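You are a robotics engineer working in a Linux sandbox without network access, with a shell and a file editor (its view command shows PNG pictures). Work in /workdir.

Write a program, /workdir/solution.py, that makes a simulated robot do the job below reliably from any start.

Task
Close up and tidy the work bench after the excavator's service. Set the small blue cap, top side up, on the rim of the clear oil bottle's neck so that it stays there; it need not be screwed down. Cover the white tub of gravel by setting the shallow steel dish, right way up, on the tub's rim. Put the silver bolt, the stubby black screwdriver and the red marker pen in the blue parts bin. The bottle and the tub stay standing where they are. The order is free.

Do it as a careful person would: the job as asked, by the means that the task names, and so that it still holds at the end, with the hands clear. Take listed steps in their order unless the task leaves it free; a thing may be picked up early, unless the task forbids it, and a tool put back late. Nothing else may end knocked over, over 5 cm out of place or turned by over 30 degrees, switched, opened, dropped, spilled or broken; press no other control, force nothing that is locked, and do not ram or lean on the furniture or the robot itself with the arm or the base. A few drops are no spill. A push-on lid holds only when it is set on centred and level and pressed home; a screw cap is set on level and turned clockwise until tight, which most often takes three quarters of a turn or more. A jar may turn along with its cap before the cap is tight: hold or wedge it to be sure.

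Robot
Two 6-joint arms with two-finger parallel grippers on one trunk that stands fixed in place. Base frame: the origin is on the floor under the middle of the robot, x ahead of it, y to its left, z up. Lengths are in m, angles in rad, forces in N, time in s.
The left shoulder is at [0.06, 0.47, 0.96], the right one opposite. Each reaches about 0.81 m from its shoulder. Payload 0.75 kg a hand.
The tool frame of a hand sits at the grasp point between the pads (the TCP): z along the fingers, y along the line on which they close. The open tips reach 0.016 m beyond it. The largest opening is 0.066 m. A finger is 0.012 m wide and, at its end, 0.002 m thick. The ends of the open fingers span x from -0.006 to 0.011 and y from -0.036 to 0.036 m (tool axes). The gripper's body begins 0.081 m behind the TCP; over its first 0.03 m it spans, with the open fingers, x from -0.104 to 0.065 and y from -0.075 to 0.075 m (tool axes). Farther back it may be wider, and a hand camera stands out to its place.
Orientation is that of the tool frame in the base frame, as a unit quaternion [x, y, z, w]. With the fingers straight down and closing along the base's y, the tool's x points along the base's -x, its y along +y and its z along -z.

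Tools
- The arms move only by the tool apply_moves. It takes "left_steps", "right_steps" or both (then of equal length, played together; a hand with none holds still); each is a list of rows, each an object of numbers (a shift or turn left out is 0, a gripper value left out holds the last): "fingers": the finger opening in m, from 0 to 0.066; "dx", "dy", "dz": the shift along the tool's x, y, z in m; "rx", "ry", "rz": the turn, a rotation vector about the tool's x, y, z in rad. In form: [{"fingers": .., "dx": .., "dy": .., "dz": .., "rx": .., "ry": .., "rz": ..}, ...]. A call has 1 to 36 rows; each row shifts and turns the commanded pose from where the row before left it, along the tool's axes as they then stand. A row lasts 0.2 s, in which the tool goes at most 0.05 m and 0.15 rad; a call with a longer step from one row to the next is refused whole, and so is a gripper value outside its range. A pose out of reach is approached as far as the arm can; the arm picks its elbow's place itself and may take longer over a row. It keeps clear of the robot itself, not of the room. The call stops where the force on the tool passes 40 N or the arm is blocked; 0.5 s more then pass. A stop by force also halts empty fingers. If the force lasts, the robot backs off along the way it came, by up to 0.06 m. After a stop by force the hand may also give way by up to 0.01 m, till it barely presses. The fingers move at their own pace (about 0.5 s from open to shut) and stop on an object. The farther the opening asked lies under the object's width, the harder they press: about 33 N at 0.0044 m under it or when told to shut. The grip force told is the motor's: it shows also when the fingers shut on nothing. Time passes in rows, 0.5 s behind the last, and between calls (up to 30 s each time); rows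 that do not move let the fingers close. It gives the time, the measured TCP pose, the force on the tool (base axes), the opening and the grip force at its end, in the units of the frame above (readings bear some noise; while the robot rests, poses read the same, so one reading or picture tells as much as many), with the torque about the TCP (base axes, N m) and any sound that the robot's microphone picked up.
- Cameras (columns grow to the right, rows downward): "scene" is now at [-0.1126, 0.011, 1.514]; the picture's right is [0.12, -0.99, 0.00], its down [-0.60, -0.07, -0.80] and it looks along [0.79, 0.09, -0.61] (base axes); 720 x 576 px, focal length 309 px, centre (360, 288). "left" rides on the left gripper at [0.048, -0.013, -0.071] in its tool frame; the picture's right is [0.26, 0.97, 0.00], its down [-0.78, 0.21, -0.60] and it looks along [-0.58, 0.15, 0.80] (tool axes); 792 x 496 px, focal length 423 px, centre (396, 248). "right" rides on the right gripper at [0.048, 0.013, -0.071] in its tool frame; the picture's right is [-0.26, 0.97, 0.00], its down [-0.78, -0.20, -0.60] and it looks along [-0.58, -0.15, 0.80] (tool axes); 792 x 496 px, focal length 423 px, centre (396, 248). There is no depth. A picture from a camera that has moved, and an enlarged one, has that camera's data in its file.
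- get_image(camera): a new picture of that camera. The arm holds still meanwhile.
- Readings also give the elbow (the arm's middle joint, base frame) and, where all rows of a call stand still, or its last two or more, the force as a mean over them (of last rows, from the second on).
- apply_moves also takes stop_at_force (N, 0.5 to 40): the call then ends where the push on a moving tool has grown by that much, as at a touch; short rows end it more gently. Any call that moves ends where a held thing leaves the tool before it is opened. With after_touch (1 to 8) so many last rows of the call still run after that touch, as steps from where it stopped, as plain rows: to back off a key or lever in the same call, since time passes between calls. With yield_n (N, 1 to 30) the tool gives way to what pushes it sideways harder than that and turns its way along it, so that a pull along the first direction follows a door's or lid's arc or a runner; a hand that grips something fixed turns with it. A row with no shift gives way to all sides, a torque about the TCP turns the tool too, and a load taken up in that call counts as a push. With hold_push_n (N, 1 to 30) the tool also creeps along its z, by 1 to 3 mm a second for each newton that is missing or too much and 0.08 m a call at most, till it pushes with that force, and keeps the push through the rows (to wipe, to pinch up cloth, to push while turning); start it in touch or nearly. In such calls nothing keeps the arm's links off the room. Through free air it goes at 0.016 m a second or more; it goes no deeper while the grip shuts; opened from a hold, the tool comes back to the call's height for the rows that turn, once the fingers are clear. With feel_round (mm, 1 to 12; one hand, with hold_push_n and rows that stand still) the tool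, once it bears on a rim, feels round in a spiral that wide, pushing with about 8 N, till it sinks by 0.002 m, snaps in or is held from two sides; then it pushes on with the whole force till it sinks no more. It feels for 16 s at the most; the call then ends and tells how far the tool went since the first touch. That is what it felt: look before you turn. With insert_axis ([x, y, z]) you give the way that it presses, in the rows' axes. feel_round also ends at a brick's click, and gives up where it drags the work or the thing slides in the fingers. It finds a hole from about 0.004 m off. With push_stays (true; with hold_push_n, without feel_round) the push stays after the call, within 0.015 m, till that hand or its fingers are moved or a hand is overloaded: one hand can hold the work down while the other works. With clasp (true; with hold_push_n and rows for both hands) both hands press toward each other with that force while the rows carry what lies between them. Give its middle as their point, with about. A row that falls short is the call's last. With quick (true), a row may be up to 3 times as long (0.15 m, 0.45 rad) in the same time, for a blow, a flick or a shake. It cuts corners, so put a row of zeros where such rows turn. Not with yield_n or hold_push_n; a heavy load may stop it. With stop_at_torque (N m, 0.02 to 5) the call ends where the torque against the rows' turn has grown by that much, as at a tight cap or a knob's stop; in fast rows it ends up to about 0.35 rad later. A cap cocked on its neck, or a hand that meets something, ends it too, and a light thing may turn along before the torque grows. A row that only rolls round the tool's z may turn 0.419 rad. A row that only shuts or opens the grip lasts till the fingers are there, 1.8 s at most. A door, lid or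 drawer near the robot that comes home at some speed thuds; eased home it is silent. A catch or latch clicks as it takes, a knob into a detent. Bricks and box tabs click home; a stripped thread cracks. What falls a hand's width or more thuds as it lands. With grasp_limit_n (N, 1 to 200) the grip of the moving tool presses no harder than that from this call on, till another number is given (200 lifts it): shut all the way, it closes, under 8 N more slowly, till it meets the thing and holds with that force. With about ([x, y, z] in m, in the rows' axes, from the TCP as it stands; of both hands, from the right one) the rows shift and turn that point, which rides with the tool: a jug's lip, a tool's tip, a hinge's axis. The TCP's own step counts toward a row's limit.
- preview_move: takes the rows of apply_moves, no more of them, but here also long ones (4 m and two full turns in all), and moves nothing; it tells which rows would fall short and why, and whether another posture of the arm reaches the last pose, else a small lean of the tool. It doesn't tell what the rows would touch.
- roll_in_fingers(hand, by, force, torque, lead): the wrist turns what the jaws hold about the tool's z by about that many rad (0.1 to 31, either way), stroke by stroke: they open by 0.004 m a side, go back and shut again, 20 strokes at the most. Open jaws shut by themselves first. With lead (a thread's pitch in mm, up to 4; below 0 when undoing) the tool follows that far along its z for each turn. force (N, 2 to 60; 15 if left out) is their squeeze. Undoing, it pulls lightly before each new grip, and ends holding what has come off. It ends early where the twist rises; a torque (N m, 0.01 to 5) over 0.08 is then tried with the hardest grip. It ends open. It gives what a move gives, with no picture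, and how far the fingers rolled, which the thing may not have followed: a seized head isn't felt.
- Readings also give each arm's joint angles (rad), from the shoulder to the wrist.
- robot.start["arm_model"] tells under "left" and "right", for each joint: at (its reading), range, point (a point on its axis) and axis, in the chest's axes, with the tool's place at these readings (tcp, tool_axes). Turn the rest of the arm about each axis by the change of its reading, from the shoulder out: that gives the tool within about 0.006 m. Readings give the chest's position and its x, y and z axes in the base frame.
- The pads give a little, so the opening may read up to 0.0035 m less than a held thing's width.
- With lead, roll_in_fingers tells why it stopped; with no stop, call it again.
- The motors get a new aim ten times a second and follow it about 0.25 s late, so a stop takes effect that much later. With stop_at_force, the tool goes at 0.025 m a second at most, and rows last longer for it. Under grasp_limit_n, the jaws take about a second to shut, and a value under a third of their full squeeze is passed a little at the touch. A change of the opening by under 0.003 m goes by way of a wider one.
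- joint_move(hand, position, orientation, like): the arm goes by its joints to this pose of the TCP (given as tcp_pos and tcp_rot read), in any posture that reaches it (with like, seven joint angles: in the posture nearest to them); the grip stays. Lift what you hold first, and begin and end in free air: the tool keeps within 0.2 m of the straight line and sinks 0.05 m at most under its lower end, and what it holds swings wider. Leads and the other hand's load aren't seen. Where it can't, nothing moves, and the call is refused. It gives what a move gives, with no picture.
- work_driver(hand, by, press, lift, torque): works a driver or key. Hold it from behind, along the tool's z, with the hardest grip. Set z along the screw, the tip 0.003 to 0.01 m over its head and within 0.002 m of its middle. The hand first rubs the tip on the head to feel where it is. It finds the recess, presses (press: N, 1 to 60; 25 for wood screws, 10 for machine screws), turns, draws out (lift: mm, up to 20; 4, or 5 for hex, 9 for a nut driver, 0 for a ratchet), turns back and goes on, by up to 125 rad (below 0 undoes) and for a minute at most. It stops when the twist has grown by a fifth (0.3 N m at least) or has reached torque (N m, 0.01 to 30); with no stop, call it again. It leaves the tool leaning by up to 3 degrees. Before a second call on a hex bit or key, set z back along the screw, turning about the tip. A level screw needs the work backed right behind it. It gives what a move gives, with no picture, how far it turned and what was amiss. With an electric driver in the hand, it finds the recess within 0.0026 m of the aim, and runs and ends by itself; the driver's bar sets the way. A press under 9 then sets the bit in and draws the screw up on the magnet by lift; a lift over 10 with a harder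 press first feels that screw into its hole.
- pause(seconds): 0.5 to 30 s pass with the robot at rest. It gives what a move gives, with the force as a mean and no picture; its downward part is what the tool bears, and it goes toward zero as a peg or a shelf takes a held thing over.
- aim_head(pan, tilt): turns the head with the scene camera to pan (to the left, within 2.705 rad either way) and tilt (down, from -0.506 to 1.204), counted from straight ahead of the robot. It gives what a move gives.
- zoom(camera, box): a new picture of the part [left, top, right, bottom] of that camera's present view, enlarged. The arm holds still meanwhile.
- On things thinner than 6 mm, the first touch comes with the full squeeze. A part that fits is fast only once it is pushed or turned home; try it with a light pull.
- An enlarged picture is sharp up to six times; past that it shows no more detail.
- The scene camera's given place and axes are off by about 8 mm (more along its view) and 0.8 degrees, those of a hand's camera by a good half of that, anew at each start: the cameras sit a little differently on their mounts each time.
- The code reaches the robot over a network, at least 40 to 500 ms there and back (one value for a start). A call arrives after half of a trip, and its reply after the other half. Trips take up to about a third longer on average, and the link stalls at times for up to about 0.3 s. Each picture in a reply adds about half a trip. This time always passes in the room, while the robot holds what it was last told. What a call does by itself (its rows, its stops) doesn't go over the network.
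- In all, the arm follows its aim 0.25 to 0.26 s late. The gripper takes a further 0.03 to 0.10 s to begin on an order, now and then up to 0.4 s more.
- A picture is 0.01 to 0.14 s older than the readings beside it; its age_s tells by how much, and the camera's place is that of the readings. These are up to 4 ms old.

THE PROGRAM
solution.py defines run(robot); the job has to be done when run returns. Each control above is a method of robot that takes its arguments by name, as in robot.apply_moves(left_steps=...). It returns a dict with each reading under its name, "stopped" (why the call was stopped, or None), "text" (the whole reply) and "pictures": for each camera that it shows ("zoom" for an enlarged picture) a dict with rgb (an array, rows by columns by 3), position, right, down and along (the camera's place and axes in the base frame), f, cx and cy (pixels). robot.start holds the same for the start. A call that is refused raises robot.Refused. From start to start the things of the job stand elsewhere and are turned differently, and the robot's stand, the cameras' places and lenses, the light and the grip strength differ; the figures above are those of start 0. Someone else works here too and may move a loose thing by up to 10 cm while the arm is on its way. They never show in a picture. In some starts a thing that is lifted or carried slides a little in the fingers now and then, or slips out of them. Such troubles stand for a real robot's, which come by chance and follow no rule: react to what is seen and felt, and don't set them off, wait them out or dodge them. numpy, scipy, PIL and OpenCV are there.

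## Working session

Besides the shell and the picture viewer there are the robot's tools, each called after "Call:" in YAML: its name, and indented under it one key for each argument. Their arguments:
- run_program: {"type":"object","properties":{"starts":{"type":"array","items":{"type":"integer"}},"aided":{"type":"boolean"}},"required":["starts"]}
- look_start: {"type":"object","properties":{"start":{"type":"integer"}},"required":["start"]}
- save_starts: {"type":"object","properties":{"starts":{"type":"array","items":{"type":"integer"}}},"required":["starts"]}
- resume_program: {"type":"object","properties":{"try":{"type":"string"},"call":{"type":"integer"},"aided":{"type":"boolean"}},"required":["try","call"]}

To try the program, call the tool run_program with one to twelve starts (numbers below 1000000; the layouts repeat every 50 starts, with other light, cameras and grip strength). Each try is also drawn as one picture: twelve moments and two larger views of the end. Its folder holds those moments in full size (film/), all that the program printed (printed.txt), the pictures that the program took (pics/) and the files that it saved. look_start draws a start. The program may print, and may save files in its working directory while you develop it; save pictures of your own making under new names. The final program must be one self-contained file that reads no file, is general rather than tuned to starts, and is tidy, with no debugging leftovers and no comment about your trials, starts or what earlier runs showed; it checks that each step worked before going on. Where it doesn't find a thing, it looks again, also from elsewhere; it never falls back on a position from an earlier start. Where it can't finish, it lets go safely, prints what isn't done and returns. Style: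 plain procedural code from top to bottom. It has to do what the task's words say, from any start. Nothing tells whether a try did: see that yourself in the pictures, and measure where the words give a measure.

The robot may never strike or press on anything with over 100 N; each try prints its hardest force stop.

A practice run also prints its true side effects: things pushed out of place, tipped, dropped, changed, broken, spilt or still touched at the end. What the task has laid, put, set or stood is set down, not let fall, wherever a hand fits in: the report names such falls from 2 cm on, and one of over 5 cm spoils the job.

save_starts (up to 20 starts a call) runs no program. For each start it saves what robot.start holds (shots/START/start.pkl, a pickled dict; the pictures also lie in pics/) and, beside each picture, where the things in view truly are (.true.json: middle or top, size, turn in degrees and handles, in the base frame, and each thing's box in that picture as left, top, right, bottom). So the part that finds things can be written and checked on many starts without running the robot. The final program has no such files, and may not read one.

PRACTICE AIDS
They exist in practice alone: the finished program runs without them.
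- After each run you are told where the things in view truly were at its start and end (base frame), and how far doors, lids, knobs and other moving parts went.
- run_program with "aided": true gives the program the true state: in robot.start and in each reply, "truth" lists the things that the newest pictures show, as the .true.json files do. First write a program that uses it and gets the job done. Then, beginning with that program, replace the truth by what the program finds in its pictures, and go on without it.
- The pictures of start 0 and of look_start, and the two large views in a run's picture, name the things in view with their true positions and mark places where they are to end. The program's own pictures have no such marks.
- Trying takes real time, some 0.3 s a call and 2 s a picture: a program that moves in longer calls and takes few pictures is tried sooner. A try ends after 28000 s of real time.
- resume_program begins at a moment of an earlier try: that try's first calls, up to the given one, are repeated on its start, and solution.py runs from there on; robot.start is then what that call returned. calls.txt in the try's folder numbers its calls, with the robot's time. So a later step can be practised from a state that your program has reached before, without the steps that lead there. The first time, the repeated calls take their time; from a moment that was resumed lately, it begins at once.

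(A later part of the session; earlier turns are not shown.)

```bash
cd /workdir && cat parts/p0_head.py parts/p1_arm.py
```

```text
"""Close up and tidy the work bench: cap on the bottle, dish on the tub, small parts in the bin."""
import itertools
from types import SimpleNamespace

import cv2
import numpy as np
from scipy.ndimage import gaussian_filter1d
from scipy.optimize import least_squares, minimize
from scipy.spatial.transform import Rotation

HANDS = ("left", "right")
BENCH_Z = 0.9
UP = np.array([0.0, 0.0, 1.0])


class Trouble(Exception):
    """A step that did not work and has to be tried anew."""


# ---------------------------------------------------------------- geometry

def turn(axis, angle):
    """Rotation matrices about the x, y or z axis (0, 1 or 2)."""
    c, s = np.cos(angle), np.sin(angle)
    i, j = (axis + 1) % 3, (axis + 2) % 3
    m = np.zeros(np.shape(c) + (3, 3))
    m[..., axis, axis] = 1
    m[..., i, i], m[..., i, j], m[..., j, i], m[..., j, j] = c, -s, s, c
    return m


def rotation(vector):
    return Rotation.from_rotvec(vector).as_matrix()


def rotation_vector(matrix):
    return Rotation.from_matrix(matrix).as_rotvec()


def frame(position, axes):
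    """Poses as 4 x 4 matrices."""
    position, axes = np.asarray(position, float), np.asarray(axes, float)
    pose = np.zeros(np.broadcast_shapes(position.shape[:-1], axes.shape[:-2]) + (4, 4))
    pose[..., :3, :3], pose[..., :3, 3], pose[..., 3, 3] = axes, position, 1
    return pose


def shifted(pose, offset):
    return frame(pose[..., :3, 3] + offset, pose[..., :3, :3])


def carry(pose, points):
    """Points given in a pose's axes, in the base frame."""
    return points @ np.swapaxes(pose[..., :3, :3], -1, -2) + pose[..., None, :3, 3]


def length(vectors):
    return np.linalg.norm(vectors, axis=-1)


def unit(vectors):
    return vectors / np.maximum(length(vectors), 1e-9)[..., None]


def excess(value):
    return np.maximum(value, 0)


def heading(angle):
    return np.stack([np.cos(angle), np.sin(angle), np.zeros(np.shape(angle))], -1)


def grid(*values):
    """All combinations of the values, one flat array for each argument."""
    return [a.ravel() for a in np.meshgrid(*values, indexing="ij")]


def block(xs, ys, zs):
    """Points that fill a box; each argument is from, to and count."""
    return np.stack(grid(*(np.linspace(*span) for span in (xs, ys, zs))), -1)


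# ---------------------------------------------------------------- the arms

SHOULDER = {"left": np.array([0.06, 0.47, 0.96]), "right": np.array([0.06, -0.47, 0.96])}
UPPER_ARM, FOREARM, WRIST = np.array([0.06, 0.0, 0.3]), 0.3, 0.2
JOINT_LOW = np.array([-1.5, -1.2, 0.5, -1.9, 0.25, -2.95])
JOINT_HIGH = np.array([1.5, 1.12, 2.5, 1.9, 2.15, 2.95])
# With the elbow straighter than this, the joints' friction alone can read as enough force for a stop.
STRETCHED = 1.0
OPEN, EMPTY, STILL = 0.066, 0.0012, {"dx": 0.0}


def link_frames(hand, q):
    """Poses of upper arm, forearm, wrist housing and tool."""
    q = np.asarray(q)
    upper = turn(2, q[..., 0]) @ turn(1, q[..., 1])
    elbow = SHOULDER[hand] + upper @ UPPER_ARM
    fore = upper @ turn(1, q[..., 2] - np.pi / 2)
    wrist = elbow + fore[..., 0] * FOREARM
    housing = fore @ turn(0, q[..., 3])
    tool = housing @ turn(1, q[..., 4]) @ turn(0, q[..., 5]) @ turn(1, np.pi / 2)
    return (frame(SHOULDER[hand], upper), frame(elbow, fore), frame(wrist, housing),
            frame(wrist + tool[..., 2] * WRIST, tool))


def tool_at(hand, q):
    return link_frames(hand, q)[3]


def solve_joints(hand, pose):
    """Joint angles for tool poses, elbow up."""
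    axes = pose[..., :3, :3]
    wrist = pose[..., :3, 3] - axes[..., 2] * WRIST - SHOULDER[hand]
    upper, bend = length(UPPER_ARM), np.arctan2(UPPER_ARM[0], UPPER_ARM[2])
    cosine = (length(wrist) ** 2 - upper ** 2 - FOREARM ** 2) / (2 * upper * FOREARM)
    elbow = np.arccos(np.clip(cosine, -1, 1))
    rise = (np.arctan2(wrist[..., 2], length(wrist[..., :2]))
            + np.arctan2(FOREARM * np.sin(elbow), upper + FOREARM * np.cos(elbow)))
    waist = np.arctan2(wrist[..., 1], wrist[..., 0])
    fore = turn(2, waist) @ turn(1, elbow - rise)
    m = np.swapaxes(fore, -1, -2) @ axes @ turn(1, -np.pi / 2)
    return np.stack([waist, np.pi / 2 - bend - rise, elbow + bend,
                     np.arctan2(m[..., 1, 0], -m[..., 2, 0]),
                     np.arccos(np.clip(m[..., 0, 0], -1, 1)),
                     np.arctan2(m[..., 0, 1], m[..., 0, 2])], -1)


def joints_for(hand, pose):
    """Joint angles for tool poses; NaN where the arm does not get there."""
    q = solve_joints(hand, pose)
    return np.where(((q > JOINT_LOW) & (q < JOINT_HIGH)).all(-1)[..., None], q, np.nan)


def bearing(hand, point):
    """Direction of a point as seen from the shoulder."""
    away = np.asarray(point)[..., :2] - SHOULDER[hand][:2]
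    return np.arctan2(away[..., 1], away[..., 0])


def pointing(direction, lean, roll):
    """Tool axes: fingers down, leaning out toward a direction, rolled about themselves."""
    return turn(2, direction) @ turn(1, np.pi - lean) @ turn(2, roll)


def arm_errors(hand, calibration):
    """How an arm's foot is displaced, and how far its joints lie from their readings."""
    numbers = calibration[ARM_PART[hand]]
    tilt = rotation(numbers[15:18])
    return frame(SHOULDER[hand] + numbers[12:15] - tilt @ SHOULDER[hand], tilt), numbers[:6]


def tool_for_reading(hand, reading, calibration):
    foot, offsets = arm_errors(hand, calibration)
    return foot @ tool_at(hand, reading + offsets)


def reading_for(S, hand, q):
    foot, offsets = arm_errors(hand, S.calibration)
    return solve_joints(hand, np.linalg.inv(foot) @ tool_at(hand, q)) - offsets


def read_joints(S, hand):
    axes = Rotation.from_quat(S.reply[hand + "_tcp_rot"]).as_matrix()
    return solve_joints(hand, frame(S.reply[hand + "_tcp_pos"], axes))


def true_tool(S, hand):
    return tool_for_reading(hand, read_joints(S, hand), S.calibration)


def true_joints(S, hand):
    """The posture in which a faultless arm would hold its tool as this one does."""
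    return solve_joints(hand, true_tool(S, hand))


def finger_gap(S, hand):
    return S.reply[hand + "_finger_gap"]


def trailing(hand, q):
    """Reading minus aim of each joint after a move up and after a move down its scale."""
    reach = [(pose[:3, 3] - SHOULDER[hand]) @ heading(q[0]) for pose in link_frames(hand, q)]
    shoulder = max(np.dot(reach, [0, 0.047, 0.052, 0.026]), 0.009)
    return (-np.array([0.003, 0.002, 0.010, 0.003, 0.003, 0.003]),
            np.array([0.003, shoulder, 0.008, 0.003, 0.007, 0.003]))


def tool_rows(hand, aims, pace):
    """Rows of apply_moves that take the tool through these joint angles."""
    aims = np.array(aims)
    poses = tool_at(hand, aims)
    steps = np.linalg.inv(poses[:-1]) @ poses[1:]
    effort = np.maximum(length(steps[:, :3, 3]) / 0.044, length(rotation_vector(steps[:, :3, :3])) / 0.13)
    effort = np.r_[0, np.cumsum(effort / pace + 1e-6)]
    marks = np.linspace(0, effort[-1], int(effort[-1]) + 2)
    poses = tool_at(hand, np.stack([np.interp(marks, effort, joint) for joint in aims.T], -1))
    steps = np.linalg.inv(poses[:-1]) @ poses[1:]
    rows = np.c_[steps[:, :3, 3], rotation_vector(steps[:, :3, :3])]
    return [dict(zip(("dx", "dy", "dz", "rx", "ry", "rz"), map(float, row))) for row in rows]


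def send(S, hand, rows):
    """Play some rows; tells whether all of them ran."""
    for first in range(0, len(rows), 36):
        try:
            S.reply = S.robot.apply_moves(**{hand + "_steps": rows[first:first + 36]})
        except S.robot.Refused as refusal:
            raise Trouble(f"a move of the {hand} arm was refused: {refusal}") from refusal
        if S.reply["stopped"]:
            S.lag[hand] = np.mean(trailing(hand, read_joints(S, hand)), 0)
            if "force" in S.reply["stopped"] and read_joints(S, hand)[2] < STRETCHED:
                return False
            raise Trouble(f"the {hand} arm was {S.reply['stopped']}")
    return True


def follow(S, hand, q, pace):
    """Move to true joint angles, aiming ahead by what each joint will trail."""
    here, q = read_joints(S, hand), reading_for(S, hand, q)
    lag = np.where(np.abs(q - here) < 0.002, S.lag[hand], np.where(q > here, *trailing(hand, q)))
    shares = np.linspace(0, 1, int(np.abs(q - here).max() / 0.05) + 2)[1:, None]
    aims = np.r_[[here - S.lag[hand]], here + shares * (q - here) - lag]
    if send(S, hand, tool_rows(hand, aims, pace) + [STILL]):
        here = read_joints(S, hand)
        S.lag[hand] = np.clip(here - aims[-1], *trailing(hand, here))


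def nudge(S, hand, change):
    """Change the joints' aims a little, as they stand."""
    aim = read_joints(S, hand) - S.lag[hand]
    if send(S, hand, tool_rows(hand, [aim, aim + change], 0.1) + [STILL]):
        S.lag[hand] = read_joints(S, hand) - aim - change


def miss(S, hand, q):
    """Distance of the fingertips and the gripper's body from where these joints put them."""
    points = np.array([[0, 0, 0.01], [0.03, 0, 0], [0, 0.03, -0.03]])
    return length(carry(true_tool(S, hand), points) - carry(tool_at(hand, q), points)).max()


def raised(q, angle):
    """Postures with the shoulder lifted."""
    return q - np.multiply.outer(angle, [0, 1, 0, 0, 0, 0])


def at_height(hand, q, height):
    """Postures whose shoulder is turned till the tool stands at a height."""
    for _ in range(3):
        tool = tool_at(hand, q)[..., :3, 3]
        q = raised(q, (height - tool[..., 2]) / length(tool[..., :2] - SHOULDER[hand][:2]))
    return q


def move_to(S, hand, q, pace, tolerance=0.02):
    """Go to a posture and make sure that the arm has got there."""
    for allowed in (0.004, tolerance, tolerance + 0.008, tolerance + 0.008):
        if miss(S, hand, q) > allowed:
            follow(S, hand, q, pace)
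    if miss(S, hand, q) > tolerance + 0.008:
        raise Trouble(f"something holds the {hand} arm up")


def take_aim(S, hand, target, point, tolerance):
    """Turn the light wrist till lowering the shoulder alone will bring a point of the tool to its place."""
    def error(q):
        return (carry(tool_at(hand, at_height(hand, q, target[2, 3])), point[None]) - carry(target, point[None]))[..., 0, :2]

    for _ in range(5):
        q = true_joints(S, hand)
        if length(error(q)) < tolerance:
            break
        slopes = (error(q + 0.001 * np.eye(6)[3:5]) - error(q)) / 0.001
        q[3:5] -= np.linalg.solve(slopes @ slopes.T + 0.03 ** 2 * np.eye(2), slopes @ error(q))
        follow(S, hand, q, pace=0.5)


def lower(S, hand, height, press):
    """Lower the tool by the shoulder alone, to a height or till it bears on something; gives how far it stays above."""
    # A shoulder that last moved up does not follow till its aim has come through the slack of its friction.
    if S.lag[hand][1] > 0.025:
        nudge(S, hand, -raised(np.zeros(6), S.lag[hand][1] - 0.018))
    tool = true_tool(S, hand)[:3, 3]
    slack = excess(S.lag[hand][1] + 0.005) * length((tool - SHOULDER[hand])[:2])
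    above, lost = tool[2] - height, -slack
    while above > 0.0007 and lost < press:
        q, step = true_joints(S, hand), np.clip(0.5 * above, 0.002, 0.006)
        nudge(S, hand, at_height(hand, q, height + above - step) - q)
        before, above = above, true_tool(S, hand)[2, 3] - height
        lost = max(lost + step - (before - above), -slack if height + above > tool[2] - 0.003 else 0)
    return above


def descend(S, hand, target, height, point):
    """Line up over a pose of the tool, and come down toward it by the shoulder alone."""
    move_to(S, hand, at_height(hand, solve_joints(hand, target), true_tool(S, hand)[2, 3]), 0.4, 0.01)
    take_aim(S, hand, target, point, 0.002)
    move_to(S, hand, at_height(hand, true_joints(S, hand), target[2, 3] + height), 0.4, 0.012)


def hover(S, hand, target, point):
    """Come to rest just above a pose of the tool, on the way down to it."""
    descend(S, hand, target, 0.02, point)
    lower(S, hand, target[2, 3] + 0.008, 0.012)
    take_aim(S, hand, target, point, 0.0012)


def lifted(hand, q, height):
    """A posture with the tool higher: straight up, or by the shoulder where that would stretch the arm."""
    pose = shifted(tool_at(hand, q), height * UP)
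    straight = joints_for(hand, pose)
    return straight if straight[2] > STRETCHED else at_height(hand, q, pose[2, 3])


def lift(S, hand, height):
    move_to(S, hand, lifted(hand, true_joints(S, hand), height), 0.4, 0.015)


def set_fingers(S, hand, opening):
    if abs(finger_gap(S, hand) - opening) > 0.002:
        send(S, hand, [{"fingers": float(opening)}, STILL, STILL])
```

```bash
cd /workdir && cat parts/p6_job.py
```

```text
# ---------------------------------------------------------------- looking around

# Where the left hand looks at the bench from above: its place, lean and roll. The right hand mirrors it.
SWEEP = (([0.33, 0.42, 1.17], 0, 0), ([0.5, 0.4, 1.17], 0.3, 1.5), ([0.5, 0.1, 1.17], 0.6, -1.0),
         ([0.42, 0.2, 1.17], 0.2, 2.6), ([0.42, 0.25, 1.17], 0.2, -1.4))
UPPER_ARM_BOX = block((-0.04, 0.1, 2), (-0.04, 0.04, 2), (0, 0.34, 2))
FOREARM_BOX = block((-0.04, 0.33, 2), (-0.045, 0.045, 2), (-0.04, 0.04, 2))


def travel(S, hand, q):
    for posture, pace in zip((*plan_way(S, hand, q), q), (0.5, 1.0, 0.5)):
        move_to(S, hand, posture, pace)


def park(S):
    """Bring both arms out of the way; one that meets something tries again from higher up."""
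    for hand in HANDS:
        home = joints_for(hand, frame([0.3, SHOULDER[hand][1], 1.19], pointing(0, 0, 0)))
        if miss(S, hand, home) > 0.02:
            try:
                travel(S, hand, home)
            except Trouble:
                lift(S, hand, LIFT)
                travel(S, hand, home)


def tie_in(S, shot, reach):
    tie = tie_to_map(S, shot, reach)
    if tie:
        S.ties.append(tie)
        refit_calibration(S)


def look(S, hand):
    """A view from a hand's camera, which also betters the calibration."""
    shot = hand_shot(S, hand)
    tie_in(S, shot, 15)
    return sight(S, shot)


def glance(S, name):
    """The scene camera's view of a thing's surroundings, without what the arms and their load cover."""
    middle = project(true_camera(S, S.scene), S.things[name][:3, 3] + size_of(name)[2] / 2 * UP)
    left, top = np.clip(middle / 4 + [-90, 72], 0, [540, 432])
    shot = scene_shot(S, [int(left)], [int(top)])
    for hand in HANDS:
        upper, fore, _, tool = link_frames(hand, true_joints(S, hand))
        fingers = np.concatenate([finger_points(FINGER, side, finger_gap(S, hand)) for side in (-1, 1)])
        for points in (carry(upper, UPPER_ARM_BOX), carry(fore, FOREARM_BOX), carry(tool, GRIPPER), carry(tool, fingers),
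                       carry(tool, np.r_[S.load, [PAD]])):
            shot.seen &= ~outline_mask(true_camera(S, shot), points, shot.seen.shape, 8)
    return sight(S, shot)


def sweep(S, hand):
    """Shots of a hand's half of the bench from above."""
    side, shots = np.sign(SHOULDER[hand][1]), []
    set_fingers(S, hand, OPEN)
    for place, lean, roll in SWEEP:
        place = np.multiply(place, [1, side, 1])
        move_to(S, hand, joints_for(hand, frame(place, pointing(bearing(hand, place), lean, roll * side))), 1.0)
        shots.append(hand_shot(S, hand))
    park(S)
    return shots


def calibrate(S):
    """Fit the cameras and the arms' joints to one another by the bench's mottling; gives the hands' views."""
    park(S)
    S.reply = S.robot.aim_head(pan=0.0, tilt=0.77)
    S.scene, shots = scene_shot(S), []
    draw_map(S)
    for hand in HANDS:
        own = sweep(S, hand)
        for shot in own:
            tie_in(S, shot, 60)
        S.fingertips.append(fingertip_pixels(S, own))
        shots += own
    draw_map(S)
    S.ties = [tie for tie in (tie_to_map(S, shot, 6) for shot in shots) if tie]
    refit_calibration(S)
    return [sight(S, shot) for shot in shots]


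def survey(S, views=()):
    """With the arms out of the way, see in the scene camera's picture where everything is now."""
    park(S)
    S.scene, S.surveyed = scene_shot(S), S.reply["time"]
    draw_map(S)
    view = sight(S, S.scene)
    for name in LARGE + RODS + ("cap",):
        if name in S.things and support(S, name) != "bin":
            fit = expect(S, view, name)
            if fit.there and support(S, name) == "bench":
                note(S, view, name, fit.pose)
            elif fit.gone and not find_on_bench(S, [view], name) and support(S, name) == "bench":
                del S.things[name]
        elif name not in S.things and name != S.held and not find_on_bench(S, [view], name):
            find_on_bench(S, views, name)


def inspect(S, goal, hand=None):
    """Look from close by at what lies in or on a goal; a hand that is not there yet goes there and back."""
    place = S.things[goal][:3, 3] + (SEAT_Z[goal] - BENCH_Z + 0.15) * UP
    arm = hand or min(HANDS, key=lambda arm: length(place - SHOULDER[arm]))
    like = true_joints(S, arm) if hand else solve_joints(arm, frame(place, pointing(bearing(arm, place), 0.4, 0)))
    posture = plan_look(S, arm, goal, np.clip(like, JOINT_LOW, JOINT_HIGH))
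    travel(S, arm, posture)
    set_fingers(S, arm, OPEN)
    view = look(S, arm)
    if goal == "bin":
        track(S, view, goal)
        find_in_bin(S, view)
    else:
        find_on_rim(S, view, next(name for name in GOALS if GOALS[name] == goal))
    park(S)


def seek(S, name):
    """Look from elsewhere for a thing that the scene camera does not show."""
    if GOALS.get(name) in S.things:
        inspect(S, GOALS[name])
    if name not in S.things:
        find_on_bench(S, [sight(S, shot) for hand in HANDS for shot in sweep(S, hand)], name)
    if name not in S.things:
        raise Trouble(f"the {name} is nowhere to be seen")


# ---------------------------------------------------------------- moving a thing

def check_grip(S, plan):
    if finger_gap(S, plan.hand) < EMPTY:
        raise Trouble(f"the {plan.name} has slipped out of the fingers")


def check_unmoved(S, view, name, tolerance):
    fit = expect(S, view, name)
    if fit.gone or fit.there and displacement(name, fit.pose, S.things[name]) > tolerance:
        raise Trouble(f"the {name} has moved")


def grasp(S, plan):
    """Go to a thing, looking at it on the way, and shut the fingers on it."""
    hand, name = plan.hand, plan.name
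    set_fingers(S, hand, plan.opening)
    for _ in range(3):
        former = S.things[name]
        space = free_space(S.things, ("bench", name, support(S, name)))
        if not grip_cost(S, name, space, hand, (former @ plan.grip)[None], plan.opening)[0] < BLOCKED:
            raise Trouble(f"the {name} needs another grip")
        travel(S, hand, before_grip(hand, former @ plan.grip))
        if not track(S, look(S, hand), name):
            del S.things[name]
            raise Trouble(f"the {name} is not where it was")
        if displacement(name, S.things[name], former) < 0.006:
            break
    tool = S.things[name] @ plan.grip
    hover(S, hand, tool, PAD)
    check_unmoved(S, sight(S, hand_shot(S, hand)), name, 0.008)
    if lower(S, hand, tool[2, 3], 0.005) > 0.005:
        raise Trouble(f"the fingers do not get down round the {name}")
    set_fingers(S, hand, 0)
    if not GRIPS[name].width[0] < finger_gap(S, hand) < GRIPS[name].width[1]:
        raise Trouble(f"the {name} is not between the fingers")


def pick_up(S, plan):
    hand, name = plan.hand, plan.name
    grasp(S, plan)
    S.held, S.sources[name] = name, S.things.pop(name)
    plan.hold = shifted(plan.hold, (true_tool(S, hand) - S.sources[name] @ plan.grip)[2, 3] * UP)
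    S.load = carry(np.linalg.inv(plan.hold), surface_points(name))
    lift(S, hand, LIFT)
    check_load(S, plan)


def check_load(S, plan):
    """Make sure that a thing is still held; what has to go on a rim is also measured in the fingers."""
    check_grip(S, plan)
    if plan.name not in RODS:
        see_load(S, sight(S, hand_shot(S, plan.hand)), plan)


def drawn_in(hand, tool, distance):
    """A pose a little nearer to the shoulder: a hand that bears on something drifts outward."""
    return shifted(tool, -distance * heading(bearing(hand, tool[:3, 3])))


def centre_cap(S, plan, inward):
    """Steer the hovering cap over the neck, with both in one picture; gives the tool's height at the rim."""
    hand = plan.hand
    for _ in range(4):
        view = sight(S, hand_shot(S, hand))
        cap, seen = see_load(S, view, plan)
        neck = standing(*S.things["bottle"][:2, 3], 0, SEAT_Z["bottle"] + SINK)
        fit = fit_pose(screened(view, {"cap": cap}), "neck", neck, 0.005 * np.eye(3, 6))
        if not seen or fit.share < 0.15 or fit.score < SEEN_FROM["neck"]:
            raise Trouble("the cap and the neck are not both in sight")
        before = true_tool(S, hand)
        target = drawn_in(hand, shifted(before, fit.pose[:3, 3] - cap[:3, 3]), inward)
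        if before[2, 3] < target[2, 3] + 0.001:
            follow(S, hand, at_height(hand, true_joints(S, hand), target[2, 3] + 0.012), 0.4)
        lower(S, hand, target[2, 3] + 0.004, 0.012)
        take_aim(S, hand, target, np.linalg.inv(plan.hold)[:3, 3], 0.0004)
        if length((true_tool(S, hand) - before)[:3, 3]) < 0.001:
            break
    return target[2, 3]


def put_down(S, plan):
    hand, name, goal = plan.hand, plan.name, plan.goal
    if goal not in (*S.things, "bench"):
        raise Trouble(f"the {goal} is out of sight")
    plan_placing(S, plan)
    travel(S, hand, arc(hand, plan.target @ plan.hold, BIN_HEIGHT + 0.015 if goal == "bin" else LIFT + SINK)[0])
    check_load(S, plan)
    tool, middle = plan.target @ plan.hold, np.linalg.inv(plan.hold)[:3, 3]
    if goal == "bin":
        check_unmoved(S, glance(S, goal), goal, 0.008)
        descend(S, hand, tool, 0.05, middle)
    if goal != "bench":
        check_unmoved(S, glance(S, goal), goal, 0.008)
    if goal in ("bin", "bench"):
        hover(S, hand, tool, middle)
        seated = lower(S, hand, tool[2, 3] - 0.001, 0.005) + fall_height(name, goal, plan.target) < MOST_FALL
    else:
        hover(S, hand, drawn_in(hand, shifted(tool, SINK * UP), 0.0025), middle)
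        if name == "cap":
            seated = any(lower(S, hand, centre_cap(S, plan, inward) - 0.006, 0.004) < 0.0025 for inward in (0.001, 0.002, 0))
        else:
            seated = 0.002 < lower(S, hand, tool[2, 3] - 0.014, 0.006) < 0.02
    if not seated:
        raise Trouble(f"the {name} does not come to rest where it should")
    check_grip(S, plan)
    let_go(S, plan)
    S.things[name] = plan.target


def let_go(S, plan):
    set_fingers(S, plan.hand, np.clip(finger_gap(S, plan.hand), GRIPS[plan.name].opening, OPEN))
    S.held, S.load = None, NO_LOAD
    lift(S, plan.hand, LIFT)


def deliver(S, plan):
    """Put a held thing at its goal; if that does not work, on a free spot of the bench."""
    for goal in [plan.goal] * 3 + ["bench"] * 2:
        if goal != plan.goal:
            plan.goal, plan.then = goal, None
        try:
            return put_down(S, plan)
        except Trouble as trouble:
            check_grip(S, plan)
            print(f"Trying again: {trouble}.")
            lift(S, plan.hand, 0.025)
            survey(S)
            check_load(S, plan)
    raise Trouble(f"there is no place for the {plan.name}")


def give_up(S, plan):
    """Empty the hand; what it still holds is set back where it was taken from."""
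    try:
        if S.held and finger_gap(S, plan.hand) > EMPTY:
            tool = S.sources[plan.name] @ plan.grip
            travel(S, plan.hand, arc(plan.hand, tool, LIFT)[0])
            lower(S, plan.hand, tool[2, 3], 0.012)
    finally:
        let_go(S, plan)


def transfer(S, plan):
    try:
        pick_up(S, plan)
        deliver(S, plan)
    except Trouble as trouble:
        print(f"Starting over: {trouble}.")
        S.failures[plan.hand].append(solve_joints(plan.hand, S.sources[plan.name] @ plan.grip))
        return give_up(S, plan)
    if plan.goal == "bench":
        S.detours[plan.name] += 1
    else:
        inspect(S, plan.goal, plan.hand)


def make_room(S, name, cost):
    """Slide the bin away from a part that lies close by its wall, once at the most; tells whether that was tried."""
    if name not in RODS or S.bin_slid:
        return False
    plan = plan_slide(S, name)
    if plan.cost > BLOCKED or cost_among(S, name, {**S.things, "bin": shifted(S.things["bin"], plan.shift)}) > 0.7 * min(cost, BLOCKED):
        return False
    try:
        grasp(S, plan)
        S.bin_slid = True
        move_to(S, plan.hand, solve_joints(plan.hand, shifted(true_tool(S, plan.hand), plan.shift)), 0.2, 0.01)
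        note_bin(S, shifted(S.things["bin"], plan.shift))
    finally:
        let_go(S, plan)
    return True


def bring(S, name, may_wait):
    """Get a thing to its goal; it may wait if that is hard, or easier once the others are out of the way."""
    for _ in range(4):
        if S.reply["time"] > S.surveyed:
            survey(S)
        for needed in (GOALS[name], name):
            if needed not in S.things:
                seek(S, needed)
        if is_done(S, name):
            return
        S.sources[name] = S.things[name]
        plan = choose_transfer(S, name)
        if may_wait and plan.cost > EASY and (plan.cost > TIGHT or cost_among(S, name, all_else_done(S, name)) < 0.7 * plan.cost):
            return
        if plan.cost > TIGHT and make_room(S, name, plan.cost):
            continue
        if plan.cost > BLOCKED:
            raise Trouble(f"the {name} is hard to get at")
        transfer(S, plan)


# ---------------------------------------------------------------- the job

def run(robot):
    S = SimpleNamespace(robot=robot, reply=robot.start, lag={hand: np.zeros(6) for hand in HANDS}, held=None, load=NO_LOAD,
                        calibration=np.zeros(len(CALIBRATION_SPREAD)), ties=[], fingertips=[],
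                        things={}, sources={}, detours=dict.fromkeys(GOALS, 0), failures={hand: [] for hand in HANDS}, bin_slid=False)
    try:
        survey(S, calibrate(S))
        for may_wait, name in itertools.product((True, False, False), GOALS):
            try:
                bring(S, name, may_wait)
            except Trouble as trouble:
                print(f"Left for later: {trouble}.")
        park(S)
    except Trouble as trouble:
        print(f"Stopped: {trouble}.")
    undone = [f"the {name} is not at the {goal}" for name, goal in GOALS.items() if not is_done(S, name)]
    print("Not done: " + "; ".join(undone) + "." if undone else "All done.")
```

```bash
cd /workdir && cat parts/p5_plan.py
```

```text
# ---------------------------------------------------------------- planning

# Points on the undersides of gripper and arm.
GRIPPER = np.concatenate([
    block((-0.018, 0.018, 2), (-0.075, 0.075, 19), (-0.076, -0.076, 1)),
    block((-0.006, 0.006, 2), (-0.075, 0.075, 7), (-0.076, -0.076, 1)),
    block((-0.024, 0.024, 2), (-0.075, 0.075, 7), (-0.098, -0.098, 1)),
    block((-0.047, 0, 6), (-0.024, 0.024, 4), (0, 0, 1)) @ turn(1, 0.436).T + [-0.061, 0, -0.114],
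    block((-0.115, -0.045, 3), (-0.024, 0.024, 3), (-0.118, -0.118, 1)),
    block((-0.028, 0.028, 2), (-0.032, 0.032, 2), (-0.11, -0.22, 8))])
CAMERA_BODY = block((-0.012, 0.016, 4), (-0.01, 0.01, 3), (0.002, -0.016, 2))
FOREARM_BODY = block((-0.04, 0.32, 19), (-0.042, 0.042, 3), (-0.04, -0.04, 1))
FINGER_EDGES = np.concatenate([FINGER[:4] + share * (FINGER[4:] - FINGER[:4]) for share in np.linspace(0, 1.2, 7)]
                              + [KNUCKLE[3::5]])
NO_LOAD = np.zeros((0, 3))
# How things are gripped: the fingers' opening before and on the thing, height of the fingertips, turn round
# the thing, span along it, distance from its axis, slope of the gripped wall, the hand's bank, its most pitch,
# and what it costs to bear the thing with a stretched arm.
GRIP_FIELDS = ("opening", "width", "tips", "round", "along", "radius", "slope", "bank", "pitch", "strain")
GRIPS = {name: SimpleNamespace(**dict(zip(GRIP_FIELDS, row))) for name, row in {
    "cap": (0.052, (0.028, 0.036), 0.0025, np.pi, (0, 0), 0, 0, 0, -0.25, 6),
    "dish": (0.04, (0.0012, 0.008), 0.016, np.pi, (0, 0), 0.0675, 0.33, 0, 0.85, 200),
    "marker": (0.034, (0.012, 0.021), 0.001, 0.5, (-0.02, 0.02), 0, 0, 0.36, 0.85, 10),
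    "screwdriver": (0.05, (0.024, 0.039), 0.002, 0.5, (-0.028, -0.018), 0, 0, 0.42, 0.85, 10),
    "bolt": (0.026, (0.005, 0.02), 0.0005, 0.9, (-0.008, 0.002), 0, 0, 0.33, 0.85, 10),
    "bin": (0.04, (0.0012, 0.014), 0.1, np.pi, (-0.05, 0.05), 0.071, 0, 0, 0.85, 20)}.items()}
# From how far, and at what slant, a hand's camera looks at each goal.
LOOKS = {"bin": (0.32, 0.0), "tub": (0.25, 0.5), "bottle": (0.17, 0.6)}
# Margins round the things, and what it costs to come within each.
MARGINS, MARGIN_COSTS = np.array([0.004, 0.007, 0.011, 0.017, 0.026]), np.array([30, 12, 2.5, 1, 0.5])
FLOOR_CORNER, FLOOR_CELL, FLOOR_SHAPE = np.array([0.1, -0.85]), 0.002, (450, 850)
EASY, TIGHT, BLOCKED = 12.0, 24.0, 45.0
LIFT, MOST_FALL, SLIDE = 0.04, 0.042, 0.036


def height_map(things, bench=True):
    """For each cell of the bench and each margin, the height under which a point is within that margin."""
    heights = np.zeros(FLOOR_SHAPE + MARGINS.shape, np.float32) + np.float32(BENCH_Z + MARGINS if bench else 0)
    for name, pose in things.items():
        first = np.clip((pose[:2, 3] - 0.17 - FLOOR_CORNER) / FLOOR_CELL, 0, np.subtract(FLOOR_SHAPE, 170)).astype(int)
        points = FLOOR_CORNER + (first + np.moveaxis(np.mgrid[:170, :170], 0, -1) + 0.5) * FLOOR_CELL
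        window = heights[first[0]:first[0] + 170, first[1]:first[1] + 170]
        for prism in PRISMS[name]:
            near = beside(prism, pose, points)[..., None] < MARGINS
            window[:] = np.maximum(window, near * (pose[2, 3] + prism[5] + MARGINS))
    return heights


def free_space(things, touching=()):
    """Height maps for the arm, and for fingers and load, which may come near what is named in touching."""
    rest = {name: pose for name, pose in things.items() if name not in touching}
    return SimpleNamespace(arm=height_map(things), fingers=height_map(rest, "bench" not in touching))


def headroom(heights, points):
    """How far sets of points stay above a height map, for each margin."""
    rows, columns = (np.clip((points[..., k] - np.float32(FLOOR_CORNER[k])) / FLOOR_CELL, 0, FLOOR_SHAPE[k] - 1).astype(np.int32)
                     for k in (0, 1))
    under = heights.reshape(-1, len(MARGINS)).take(np.moveaxis(rows * FLOOR_SHAPE[1] + columns, -1, 0), 0)
    return (np.moveaxis(points[..., 2], -1, 0)[..., None] - under).min(0)


def crowding(space, hand, ways, gap, load=NO_LOAD):
    """Cost of how near an arm comes to things in ways (rows of postures), with a load's points in its tool's axes."""
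    _, fore, _, tool = (pose.astype(np.float32) for pose in link_frames(hand, np.nan_to_num(ways)))
    fingers = np.concatenate([finger_points(FINGER_EDGES, side, np.expand_dims(gap, (-2, -1))) for side in (-1, 1)], -2)
    body = np.r_[GRIPPER, CAMERA_BODY + MOUNT[hand][:3, 3]]
    parts = [(space.arm, fore, FOREARM_BODY), (space.arm, tool, body), (space.fingers, tool, fingers)]
    if load.size:
        parts.append((space.fingers, tool, load[..., None, :, :]))
    room = np.min([headroom(heights, carry(pose, np.float32(points))) for heights, pose, points in parts], 0).min(-2)
    return np.clip(-room / 0.004, 0, 1) @ MARGIN_COSTS + 1000 * excess(-room[..., 0]) + 0 * ways.sum((-2, -1))


def awkwardness(hand, q, strain=6):
    """Cost of postures: near a joint's limit, stretched, with the wrist far rolled or the hand far tilted."""
    room = np.minimum(q - JOINT_LOW, JOINT_HIGH - q)
    return ((2 * excess(1 - room / 0.3) ** 2).sum(-1) + 0.3 * q[..., 3] ** 2 + 0.03 * q[..., 5] ** 2
            + strain * excess(STRETCHED - q[..., 2]) ** 2 + 2.4 * (1 + tool_at(hand, q)[..., 2, 2]))


def grip_box(name):
    grip = GRIPS[name]
    return [-1, -1, -0.85, -1, grip.along[0]], [1, 1, grip.pitch, 1, grip.along[1]]


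def past_middle(numbers):
    """Numbers from -1 to 1, of which the middle half count as zero."""
    return np.sign(numbers) * excess(2 * np.abs(numbers) - 1)


def grips_for(name, numbers):
    """Grips on a thing: the tool's pose in its axes before and after the fingers shut, their opening and a cost.

    The numbers are the turn round the thing, side, pitch, bank and place along it.
    A rod that is taken askew needs a wider opening, and turns square to the fingers as they shut."""
    grip, (angle, side, pitch, bank, along) = GRIPS[name], numbers.T
    angle = grip.round * (past_middle(angle) if name in RODS else np.round(angle) if name == "bin" else angle)
    skew = angle * (name in RODS)
    opening = (grip.opening + 0.012 * np.sin(np.abs(skew))) / np.cos(skew)
    bank = grip.bank * grip.opening / opening * past_middle(bank)
    axes = turn(0, bank - grip.slope) @ turn(2, np.where(side > 0, np.pi, 0)) @ turn(1, np.pi + pitch)
    tips = fingertips(0 * opening if grip.slope else opening) - PAD
    pad = np.stack(np.broadcast_arrays(0, grip.radius, grip.tips - (tips * axes[:, None, 2]).sum(-1).min(-1)), -1)
    square = frame(pad - axes @ PAD, axes)
    return SimpleNamespace(grip=standing(along, 0, angle, 0) @ square, hold=standing(along, 0, angle - skew, 0) @ square,
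                           opening=opening, cost=12 * np.abs(skew) + 4 * np.abs(bank) + 15 * bank ** 2)


def fingertips(gap):
    return np.concatenate([finger_points(FINGER[:2], side, np.expand_dims(gap, -1)) for side in (-1, 1)], -2)


def arc(hand, tool, heights):
    """Postures at some heights over poses of the tool, from where the shoulder alone brings it down."""
    return at_height(hand, joints_for(hand, tool)[..., None, :], tool[..., None, 2, 3] + heights)


def before_grip(hand, tool):
    """The posture from which the hand's camera has a last look at what is to be gripped."""
    offset = tool[..., :3, :3] @ [0.008, 0, -0.045]
    offset[..., 2] = np.maximum(offset[..., 2], LIFT)
    return joints_for(hand, shifted(tool, offset))


def grip_cost(S, name, space, hand, tool, opening):
    """Cost of gripping a thing at some poses of the tool; postures that have failed before are shunned."""
    ways = np.concatenate([arc(hand, tool, [0, 0.025]), before_grip(hand, tool)[:, None]], 1)
    failures = sum(8 * np.exp(-(length(ways[:, 0, :5] - q[:5]) / 0.3) ** 2) for q in S.failures[hand])
    return awkwardness(hand, ways, GRIPS[name].strain).mean(1) + crowding(space, hand, ways, opening) + failures


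def goal_box(goal):
    """Range of x, y, turn, roll, tilt and gap over the seat, where a thing is set down."""
    if goal == "bin":
        return [-0.1, -0.06, -np.pi, -0.6, -0.8, 0.002], [0.1, 0.06, np.pi, 0.6, 0.8, 0.04]
    if goal == "bench":
        return [0.3, -0.55, -np.pi, 0, 0, 0], [0.66, 0.4, np.pi, 0, 0, 0]
    return [0, 0, -np.pi, 0, 0, 0], [0, 0, np.pi, 0, 0, 0]


def goal_poses(S, name, goal, numbers):
    x, y, yaw, roll, tilt, gap = numbers.T
    axes = turn(1, tilt) @ turn(0, roll)
    poses = standing(x, y, yaw) @ frame([0, 0, 0], axes)
    if goal != "bench":
        poses = S.things[goal] @ poses
    poses[:, 2, 3] = SEAT_Z[goal] + gap - (surface_points(name) @ axes[:, 2].T).min(0)
    return poses


def middle_of(name):
    """The point of a thing round which its weight lies."""
    return np.array([[np.mean(GRIPS[name].along), 0, AXIS_HEIGHT.get(name, 0)]])


def fall_height(name, goal, poses):
    """How far a thing's middle sinks when it is let go."""
    return carry(poses, middle_of(name))[..., 0, 2] - middle_of(name)[0, 2] - SEAT_Z[goal]


def bare_room(S, name):
    """For each cell of the map, how far round it the bench is bare or covered by this thing alone."""
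    shown = on_level(S.map.camera, project(S.map.camera, carry(S.sources[name], surface_points(name))))
    hull = cv2.convexHull(((MAP_CORNER - shown[:, :2]) / CELL)[:, ::-1].astype(np.int32))
    own = morph(cv2.fillConvexPoly(np.zeros(MAP_SHAPE, np.uint8), hull, 1), cv2.MORPH_DILATE, 31)
    bare = morph((S.map.bare | own) & S.map.bench, cv2.MORPH_CLOSE, 25)
    return cv2.distanceTransform(bare.astype(np.uint8), cv2.DIST_L2, 5) * CELL


def goal_space(S, name, goal):
    # What lies loose in the bin may be brushed, so it counts as lower than it is.
    things = {other: shifted(pose, -0.012 * UP * (support(S, other) == "bin")) for other, pose in others(S, name).items()}
    space = free_space(things, ("bench",) if goal == "bin" else ("bench", goal))
    space.room = bare_room(S, name) if goal == "bench" else None
    return space


def goal_cost(S, space, hand, name, goal, holds, numbers):
    poses, opening = goal_poses(S, name, goal, numbers), GRIPS[name].opening
    tool, cost = poses @ holds, 0.5 * numbers[:, 3] ** 2 + numbers[:, 4] ** 2
    if goal == "bin":
        fall = fall_height(name, goal, poses)
        tips = carry(tool, fingertips(opening))
        cost += (fall / 0.014) ** 2 + 400 * excess(fall - 0.015) + 3000 * excess(fall + 0.005 - MOST_FALL)
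        cost += 3000 * excess(SEAT_Z[goal] + 0.002 - tips[..., 2].min(-1))
        inside = carry(np.linalg.inv(S.things[goal]), np.concatenate([tips, carry(poses, surface_points(name))], -2))
        cost += 20000 * excess(np.abs(inside[..., :2]) - BIN_INSIDE).max((-2, -1))
    if goal == "bench":
        room = map_value(space.room, poses[:, :3, 3]) - length(surface_points(name)[:, :2]).max()
        cost += 100 * excess(0.04 - room) + 3000 * excess(0.005 - room)
    ways = arc(hand, tool, [0, 0.035, 0.07, 0.105] if goal == "bin" else [0, LIFT])
    load = carry(np.linalg.inv(holds), surface_points(name))
    return cost + awkwardness(hand, ways[:, 0], GRIPS[name].strain) + crowding(space, hand, ways, opening, load)


def plan_transfer(S, hand, name, goal, pick=True, then=None, like=None):
    """The best grip and place for taking a thing to a goal, from where another transfer may go on.

    The numbers searched are five for the grip, six for the place and the turn of the next grip."""
    here, there = free_space(S.things, ("bench", name, support(S, name))), goal_space(S, name, goal)

    def gripping(numbers):
        grips = grips_for(name, numbers[:, :5])
        tools = [(here, hand, S.things[name] @ grips.grip, grips.opening)] if pick else []
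        if then:
            lying = goal_poses(S, name, goal, numbers[:, 5:11]) @ standing(0, 0, numbers[:, 11], 0)
            tools.append((there, then.hand, lying @ then.grip, then.opening))
        return tools

    def placing(numbers):
        grips = grips_for(name, numbers[:, :5])
        return grips.cost + goal_cost(S, there, hand, name, goal, grips.hold, numbers[:, 5:11])

    def reach_there(numbers):
        return joints_for(hand, goal_poses(S, name, goal, numbers[:, 5:11]) @ grips_for(name, numbers[:, :5]).hold).sum(1)

    def reach_here(numbers):
        return sum(((joints_for(arm, tool) + before_grip(arm, tool)).sum(1) for _, arm, tool, _ in gripping(numbers)), numbers[:, 0])

    def cost(numbers):
        return placing(numbers) + sum(grip_cost(S, name, *each) for each in gripping(numbers))

    free_turn = np.pi if then and name not in RODS else 0
    low, high = (a + b + [c] for a, b, c in zip(grip_box(name), goal_box(goal), (-free_turn, free_turn)))
    tries = random_tries(low, high, 100000 if then else 40000)
    tries = tries[np.isfinite(batched(reach_there, tries))]
    tries = tries[np.isfinite(batched(reach_here, tries))][:12000 if goal in ("bin", "bench") else 2000]
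    if len(tries) > 2000:
        tries = tries[np.argsort(batched(placing, tries))[:2000]]
    if like:
        tries = np.r_[tries, [like.numbers]]
    numbers, total = search(cost, tries, low, high, 64 if goal == "bin" else 16)
    best = grips_for(name, numbers[None, :5])
    return SimpleNamespace(name=name, hand=hand, goal=goal, cost=total, numbers=numbers, then=then,
                           grip=best.grip[0], hold=best.hold[0], opening=best.opening[0],
                           target=goal_poses(S, name, goal, numbers[None, 5:11])[0])


def choose_transfer(S, name):
    """Straight to the goal if that goes well, or else by way of a free spot on the bench."""
    goal = GOALS[name]
    hands = sorted(HANDS, key=lambda hand: length(S.things[goal][:2, 3] - SHOULDER[hand][:2]))
    plans = [plan_transfer(S, hands[0], name, goal)]
    if plans[0].cost > (10 if goal == "bin" else 1):
        plans.append(plan_transfer(S, hands[1], name, goal))
    if min(plan.cost for plan in plans) > EASY:
        ideal = plan_transfer(S, hands[0], name, goal, pick=False)
        plans.append(plan_transfer(S, hands[0], name, goal, like=ideal))
        detour = ideal.cost + 8 * (1 + S.detours[name])
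        for hand in hands:
            if min(plan.cost for plan in plans) > detour:
                plans.append(plan_transfer(S, hand, name, "bench", then=ideal))
                plans[-1].cost += detour
    return min(plans, key=lambda plan: plan.cost)


def cost_among(S, name, things):
    """What the transfer of a thing would cost if things stood otherwise."""
    return choose_transfer(SimpleNamespace(**{**vars(S), "things": things}), name).cost


def all_else_done(S, name):
    """How things will stand when only one of them is left to do."""
    things = {other: pose for other, pose in S.things.items() if other == name or other not in GOALS}
    for other, goal in GOALS.items():
        if other != name and other not in RODS and goal in things:
            things[other] = standing(*things[goal][:2, 3], 0, SEAT_Z[goal])
    return things


def plan_slide(S, name):
    """A grip on the top of one of the bin's long walls, for sliding the bin a little away from a thing."""
    pose, space, (low, high) = S.things["bin"], free_space(S.things, ("bench", "bin")), grip_box("bin")
    hand = min(HANDS, key=lambda hand: length(pose[:2, 3] - SHOULDER[hand][:2]))
    place = carry(np.linalg.inv(pose) @ S.things[name], middle_of(name))[0, :2]
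    shift = SLIDE * pose[:3, :2] @ unit(np.clip(place, -BIN_HALF, BIN_HALF) - place)

    def cost(numbers):
        grips = grips_for("bin", numbers)
        return sum(grip_cost(S, "bin", space, hand, end @ grips.grip, grips.opening) for end in (pose, shifted(pose, shift)))

    numbers, total = search(cost, random_tries(low, high, 2000), low, high, 16)
    best = grips_for("bin", numbers[None])
    return SimpleNamespace(name="bin", hand=hand, cost=total, grip=best.grip[0], opening=best.opening[0], shift=shift)


def plan_placing(S, plan):
    """The best place at the goal for a thing as it now sits in the fingers."""
    space, (low, high) = goal_space(S, plan.name, plan.goal), goal_box(plan.goal)
    if plan.then:
        low, high = plan.numbers[5:11] - [0.02, 0.02, 0.1, 0, 0, 0], plan.numbers[5:11] + [0.02, 0.02, 0.1, 0, 0, 0]
    wide = plan.goal in ("bin", "bench") and not plan.then
    tries = np.r_[random_tries(low, high, 6000 if wide else 300), [np.clip(plan.numbers[5:11], low, high)]]

    def cost(numbers):
        return goal_cost(S, space, plan.hand, plan.name, plan.goal, plan.hold, numbers) + 1 - np.cos(numbers[:, 2] - plan.numbers[7])

    numbers, total = search(cost, tries, low, high, 32 if wide else 4)
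    if total > BLOCKED:
        raise Trouble(f"no way to set the {plan.name} down as it is held")
    plan.numbers[5:11], plan.target = numbers, goal_poses(S, plan.name, plan.goal, numbers[None])[0]


def plan_way(S, hand, goal):
    """Two postures by way of which an arm gets to a goal: one over its start, one over its end."""
    space, gap = free_space(S.things), finger_gap(S, hand)

    def passage(a, b, count):
        ways = a[..., None, :] + np.linspace(0, 1, count)[:, None] * (b - a)[..., None, :]
        travel = length(np.diff(tool_at(hand, ways)[..., :3, 3], axis=-2)).sum(-1)
        costs = crowding(space, hand, ways[..., None, :], gap, S.load)
        return travel * (1 + 10 * costs.mean(-1)) + 0.2 * excess(costs.max(-1) - costs[..., [0, -1]].max(-1))

    def over(q):
        higher = [q] + [lifted(hand, q, height) for height in (0.04, 0.08, 0.12, 0.16)]
        vias = raised(np.array(higher), np.array([0, 0.1, 0.2, 0.35, 0.55])[:, None]).reshape(-1, 6)
        return vias[vias[:, 1] >= min(q[1], JOINT_LOW[1])]

    start = true_joints(S, hand)
    first, last = over(start), over(goal)
    costs = (passage(start, first, 12)[:, None] + passage(first[:, None], last, 24) + passage(goal, last, 12))
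    i, j = np.unravel_index(costs.argmin(), costs.shape)
    return first[i], last[j]


def plan_look(S, hand, goal, like):
    """A posture much like another from which the hand's camera sees a goal past the fingers."""
    points = surface_points(goal)
    if goal == "bin":
        points = block((-0.11, 0.11, 5), (-0.07, 0.07, 3), (0, 0, 1))
    points = carry(S.things[goal], points[points[:, 2] > points[:, 2].max() - 0.03])
    space, screens = free_space(S.things), height_map(others(S, goal, *[name for name in GOALS if support(S, name) == goal]), False)
    camera, blind, (distance, slant) = tool_camera(S, hand), finger_mask(S, hand), LOOKS[goal]
    blind = morph(np.pad(blind, 300, constant_values=True), cv2.MORPH_DILATE, 21)
    depth = cv2.distanceTransform(blind.astype(np.uint8), cv2.DIST_L2, 3)

    def cost(q):
        tool = tool_at(hand, q)
        pixels = np.clip(project(camera, carry(np.linalg.inv(tool), points)) + 300, 0, np.subtract(depth.shape[::-1], 1)).astype(int)
        covered = depth[pixels[..., 1], pixels[..., 0]]
        eye = (tool @ camera.pose)[:, :3, 3]
        rays = points[::3, None] + np.linspace(0.05, 0.8, 12)[:, None] * (eye[:, None, None] - points[::3, None])
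        hidden, away = (headroom(screens, rays)[..., 0] < 0).mean(-1), eye - points.mean(0)
        return ((20 * np.minimum(covered / 20, 1) + covered / 20).mean(-1) + 15 * hidden
                + (np.log(length(away) / distance) / 0.15) ** 2 + ((np.arccos(unit(away)[:, 2]) - slant) / 0.2) ** 2
                + 3 * crowding(space, hand, q[:, None], finger_gap(S, hand)) + awkwardness(hand, q)
                + ((q - like) ** 2) @ [2, 1, 1, 1, 1, 1])

    low, high = np.maximum(like - 0.9, JOINT_LOW + 0.03), np.minimum(like + 0.9, JOINT_HIGH - 0.03)
    return search(cost, random_tries(low, high, 3000), low, high, 16)[0]
```

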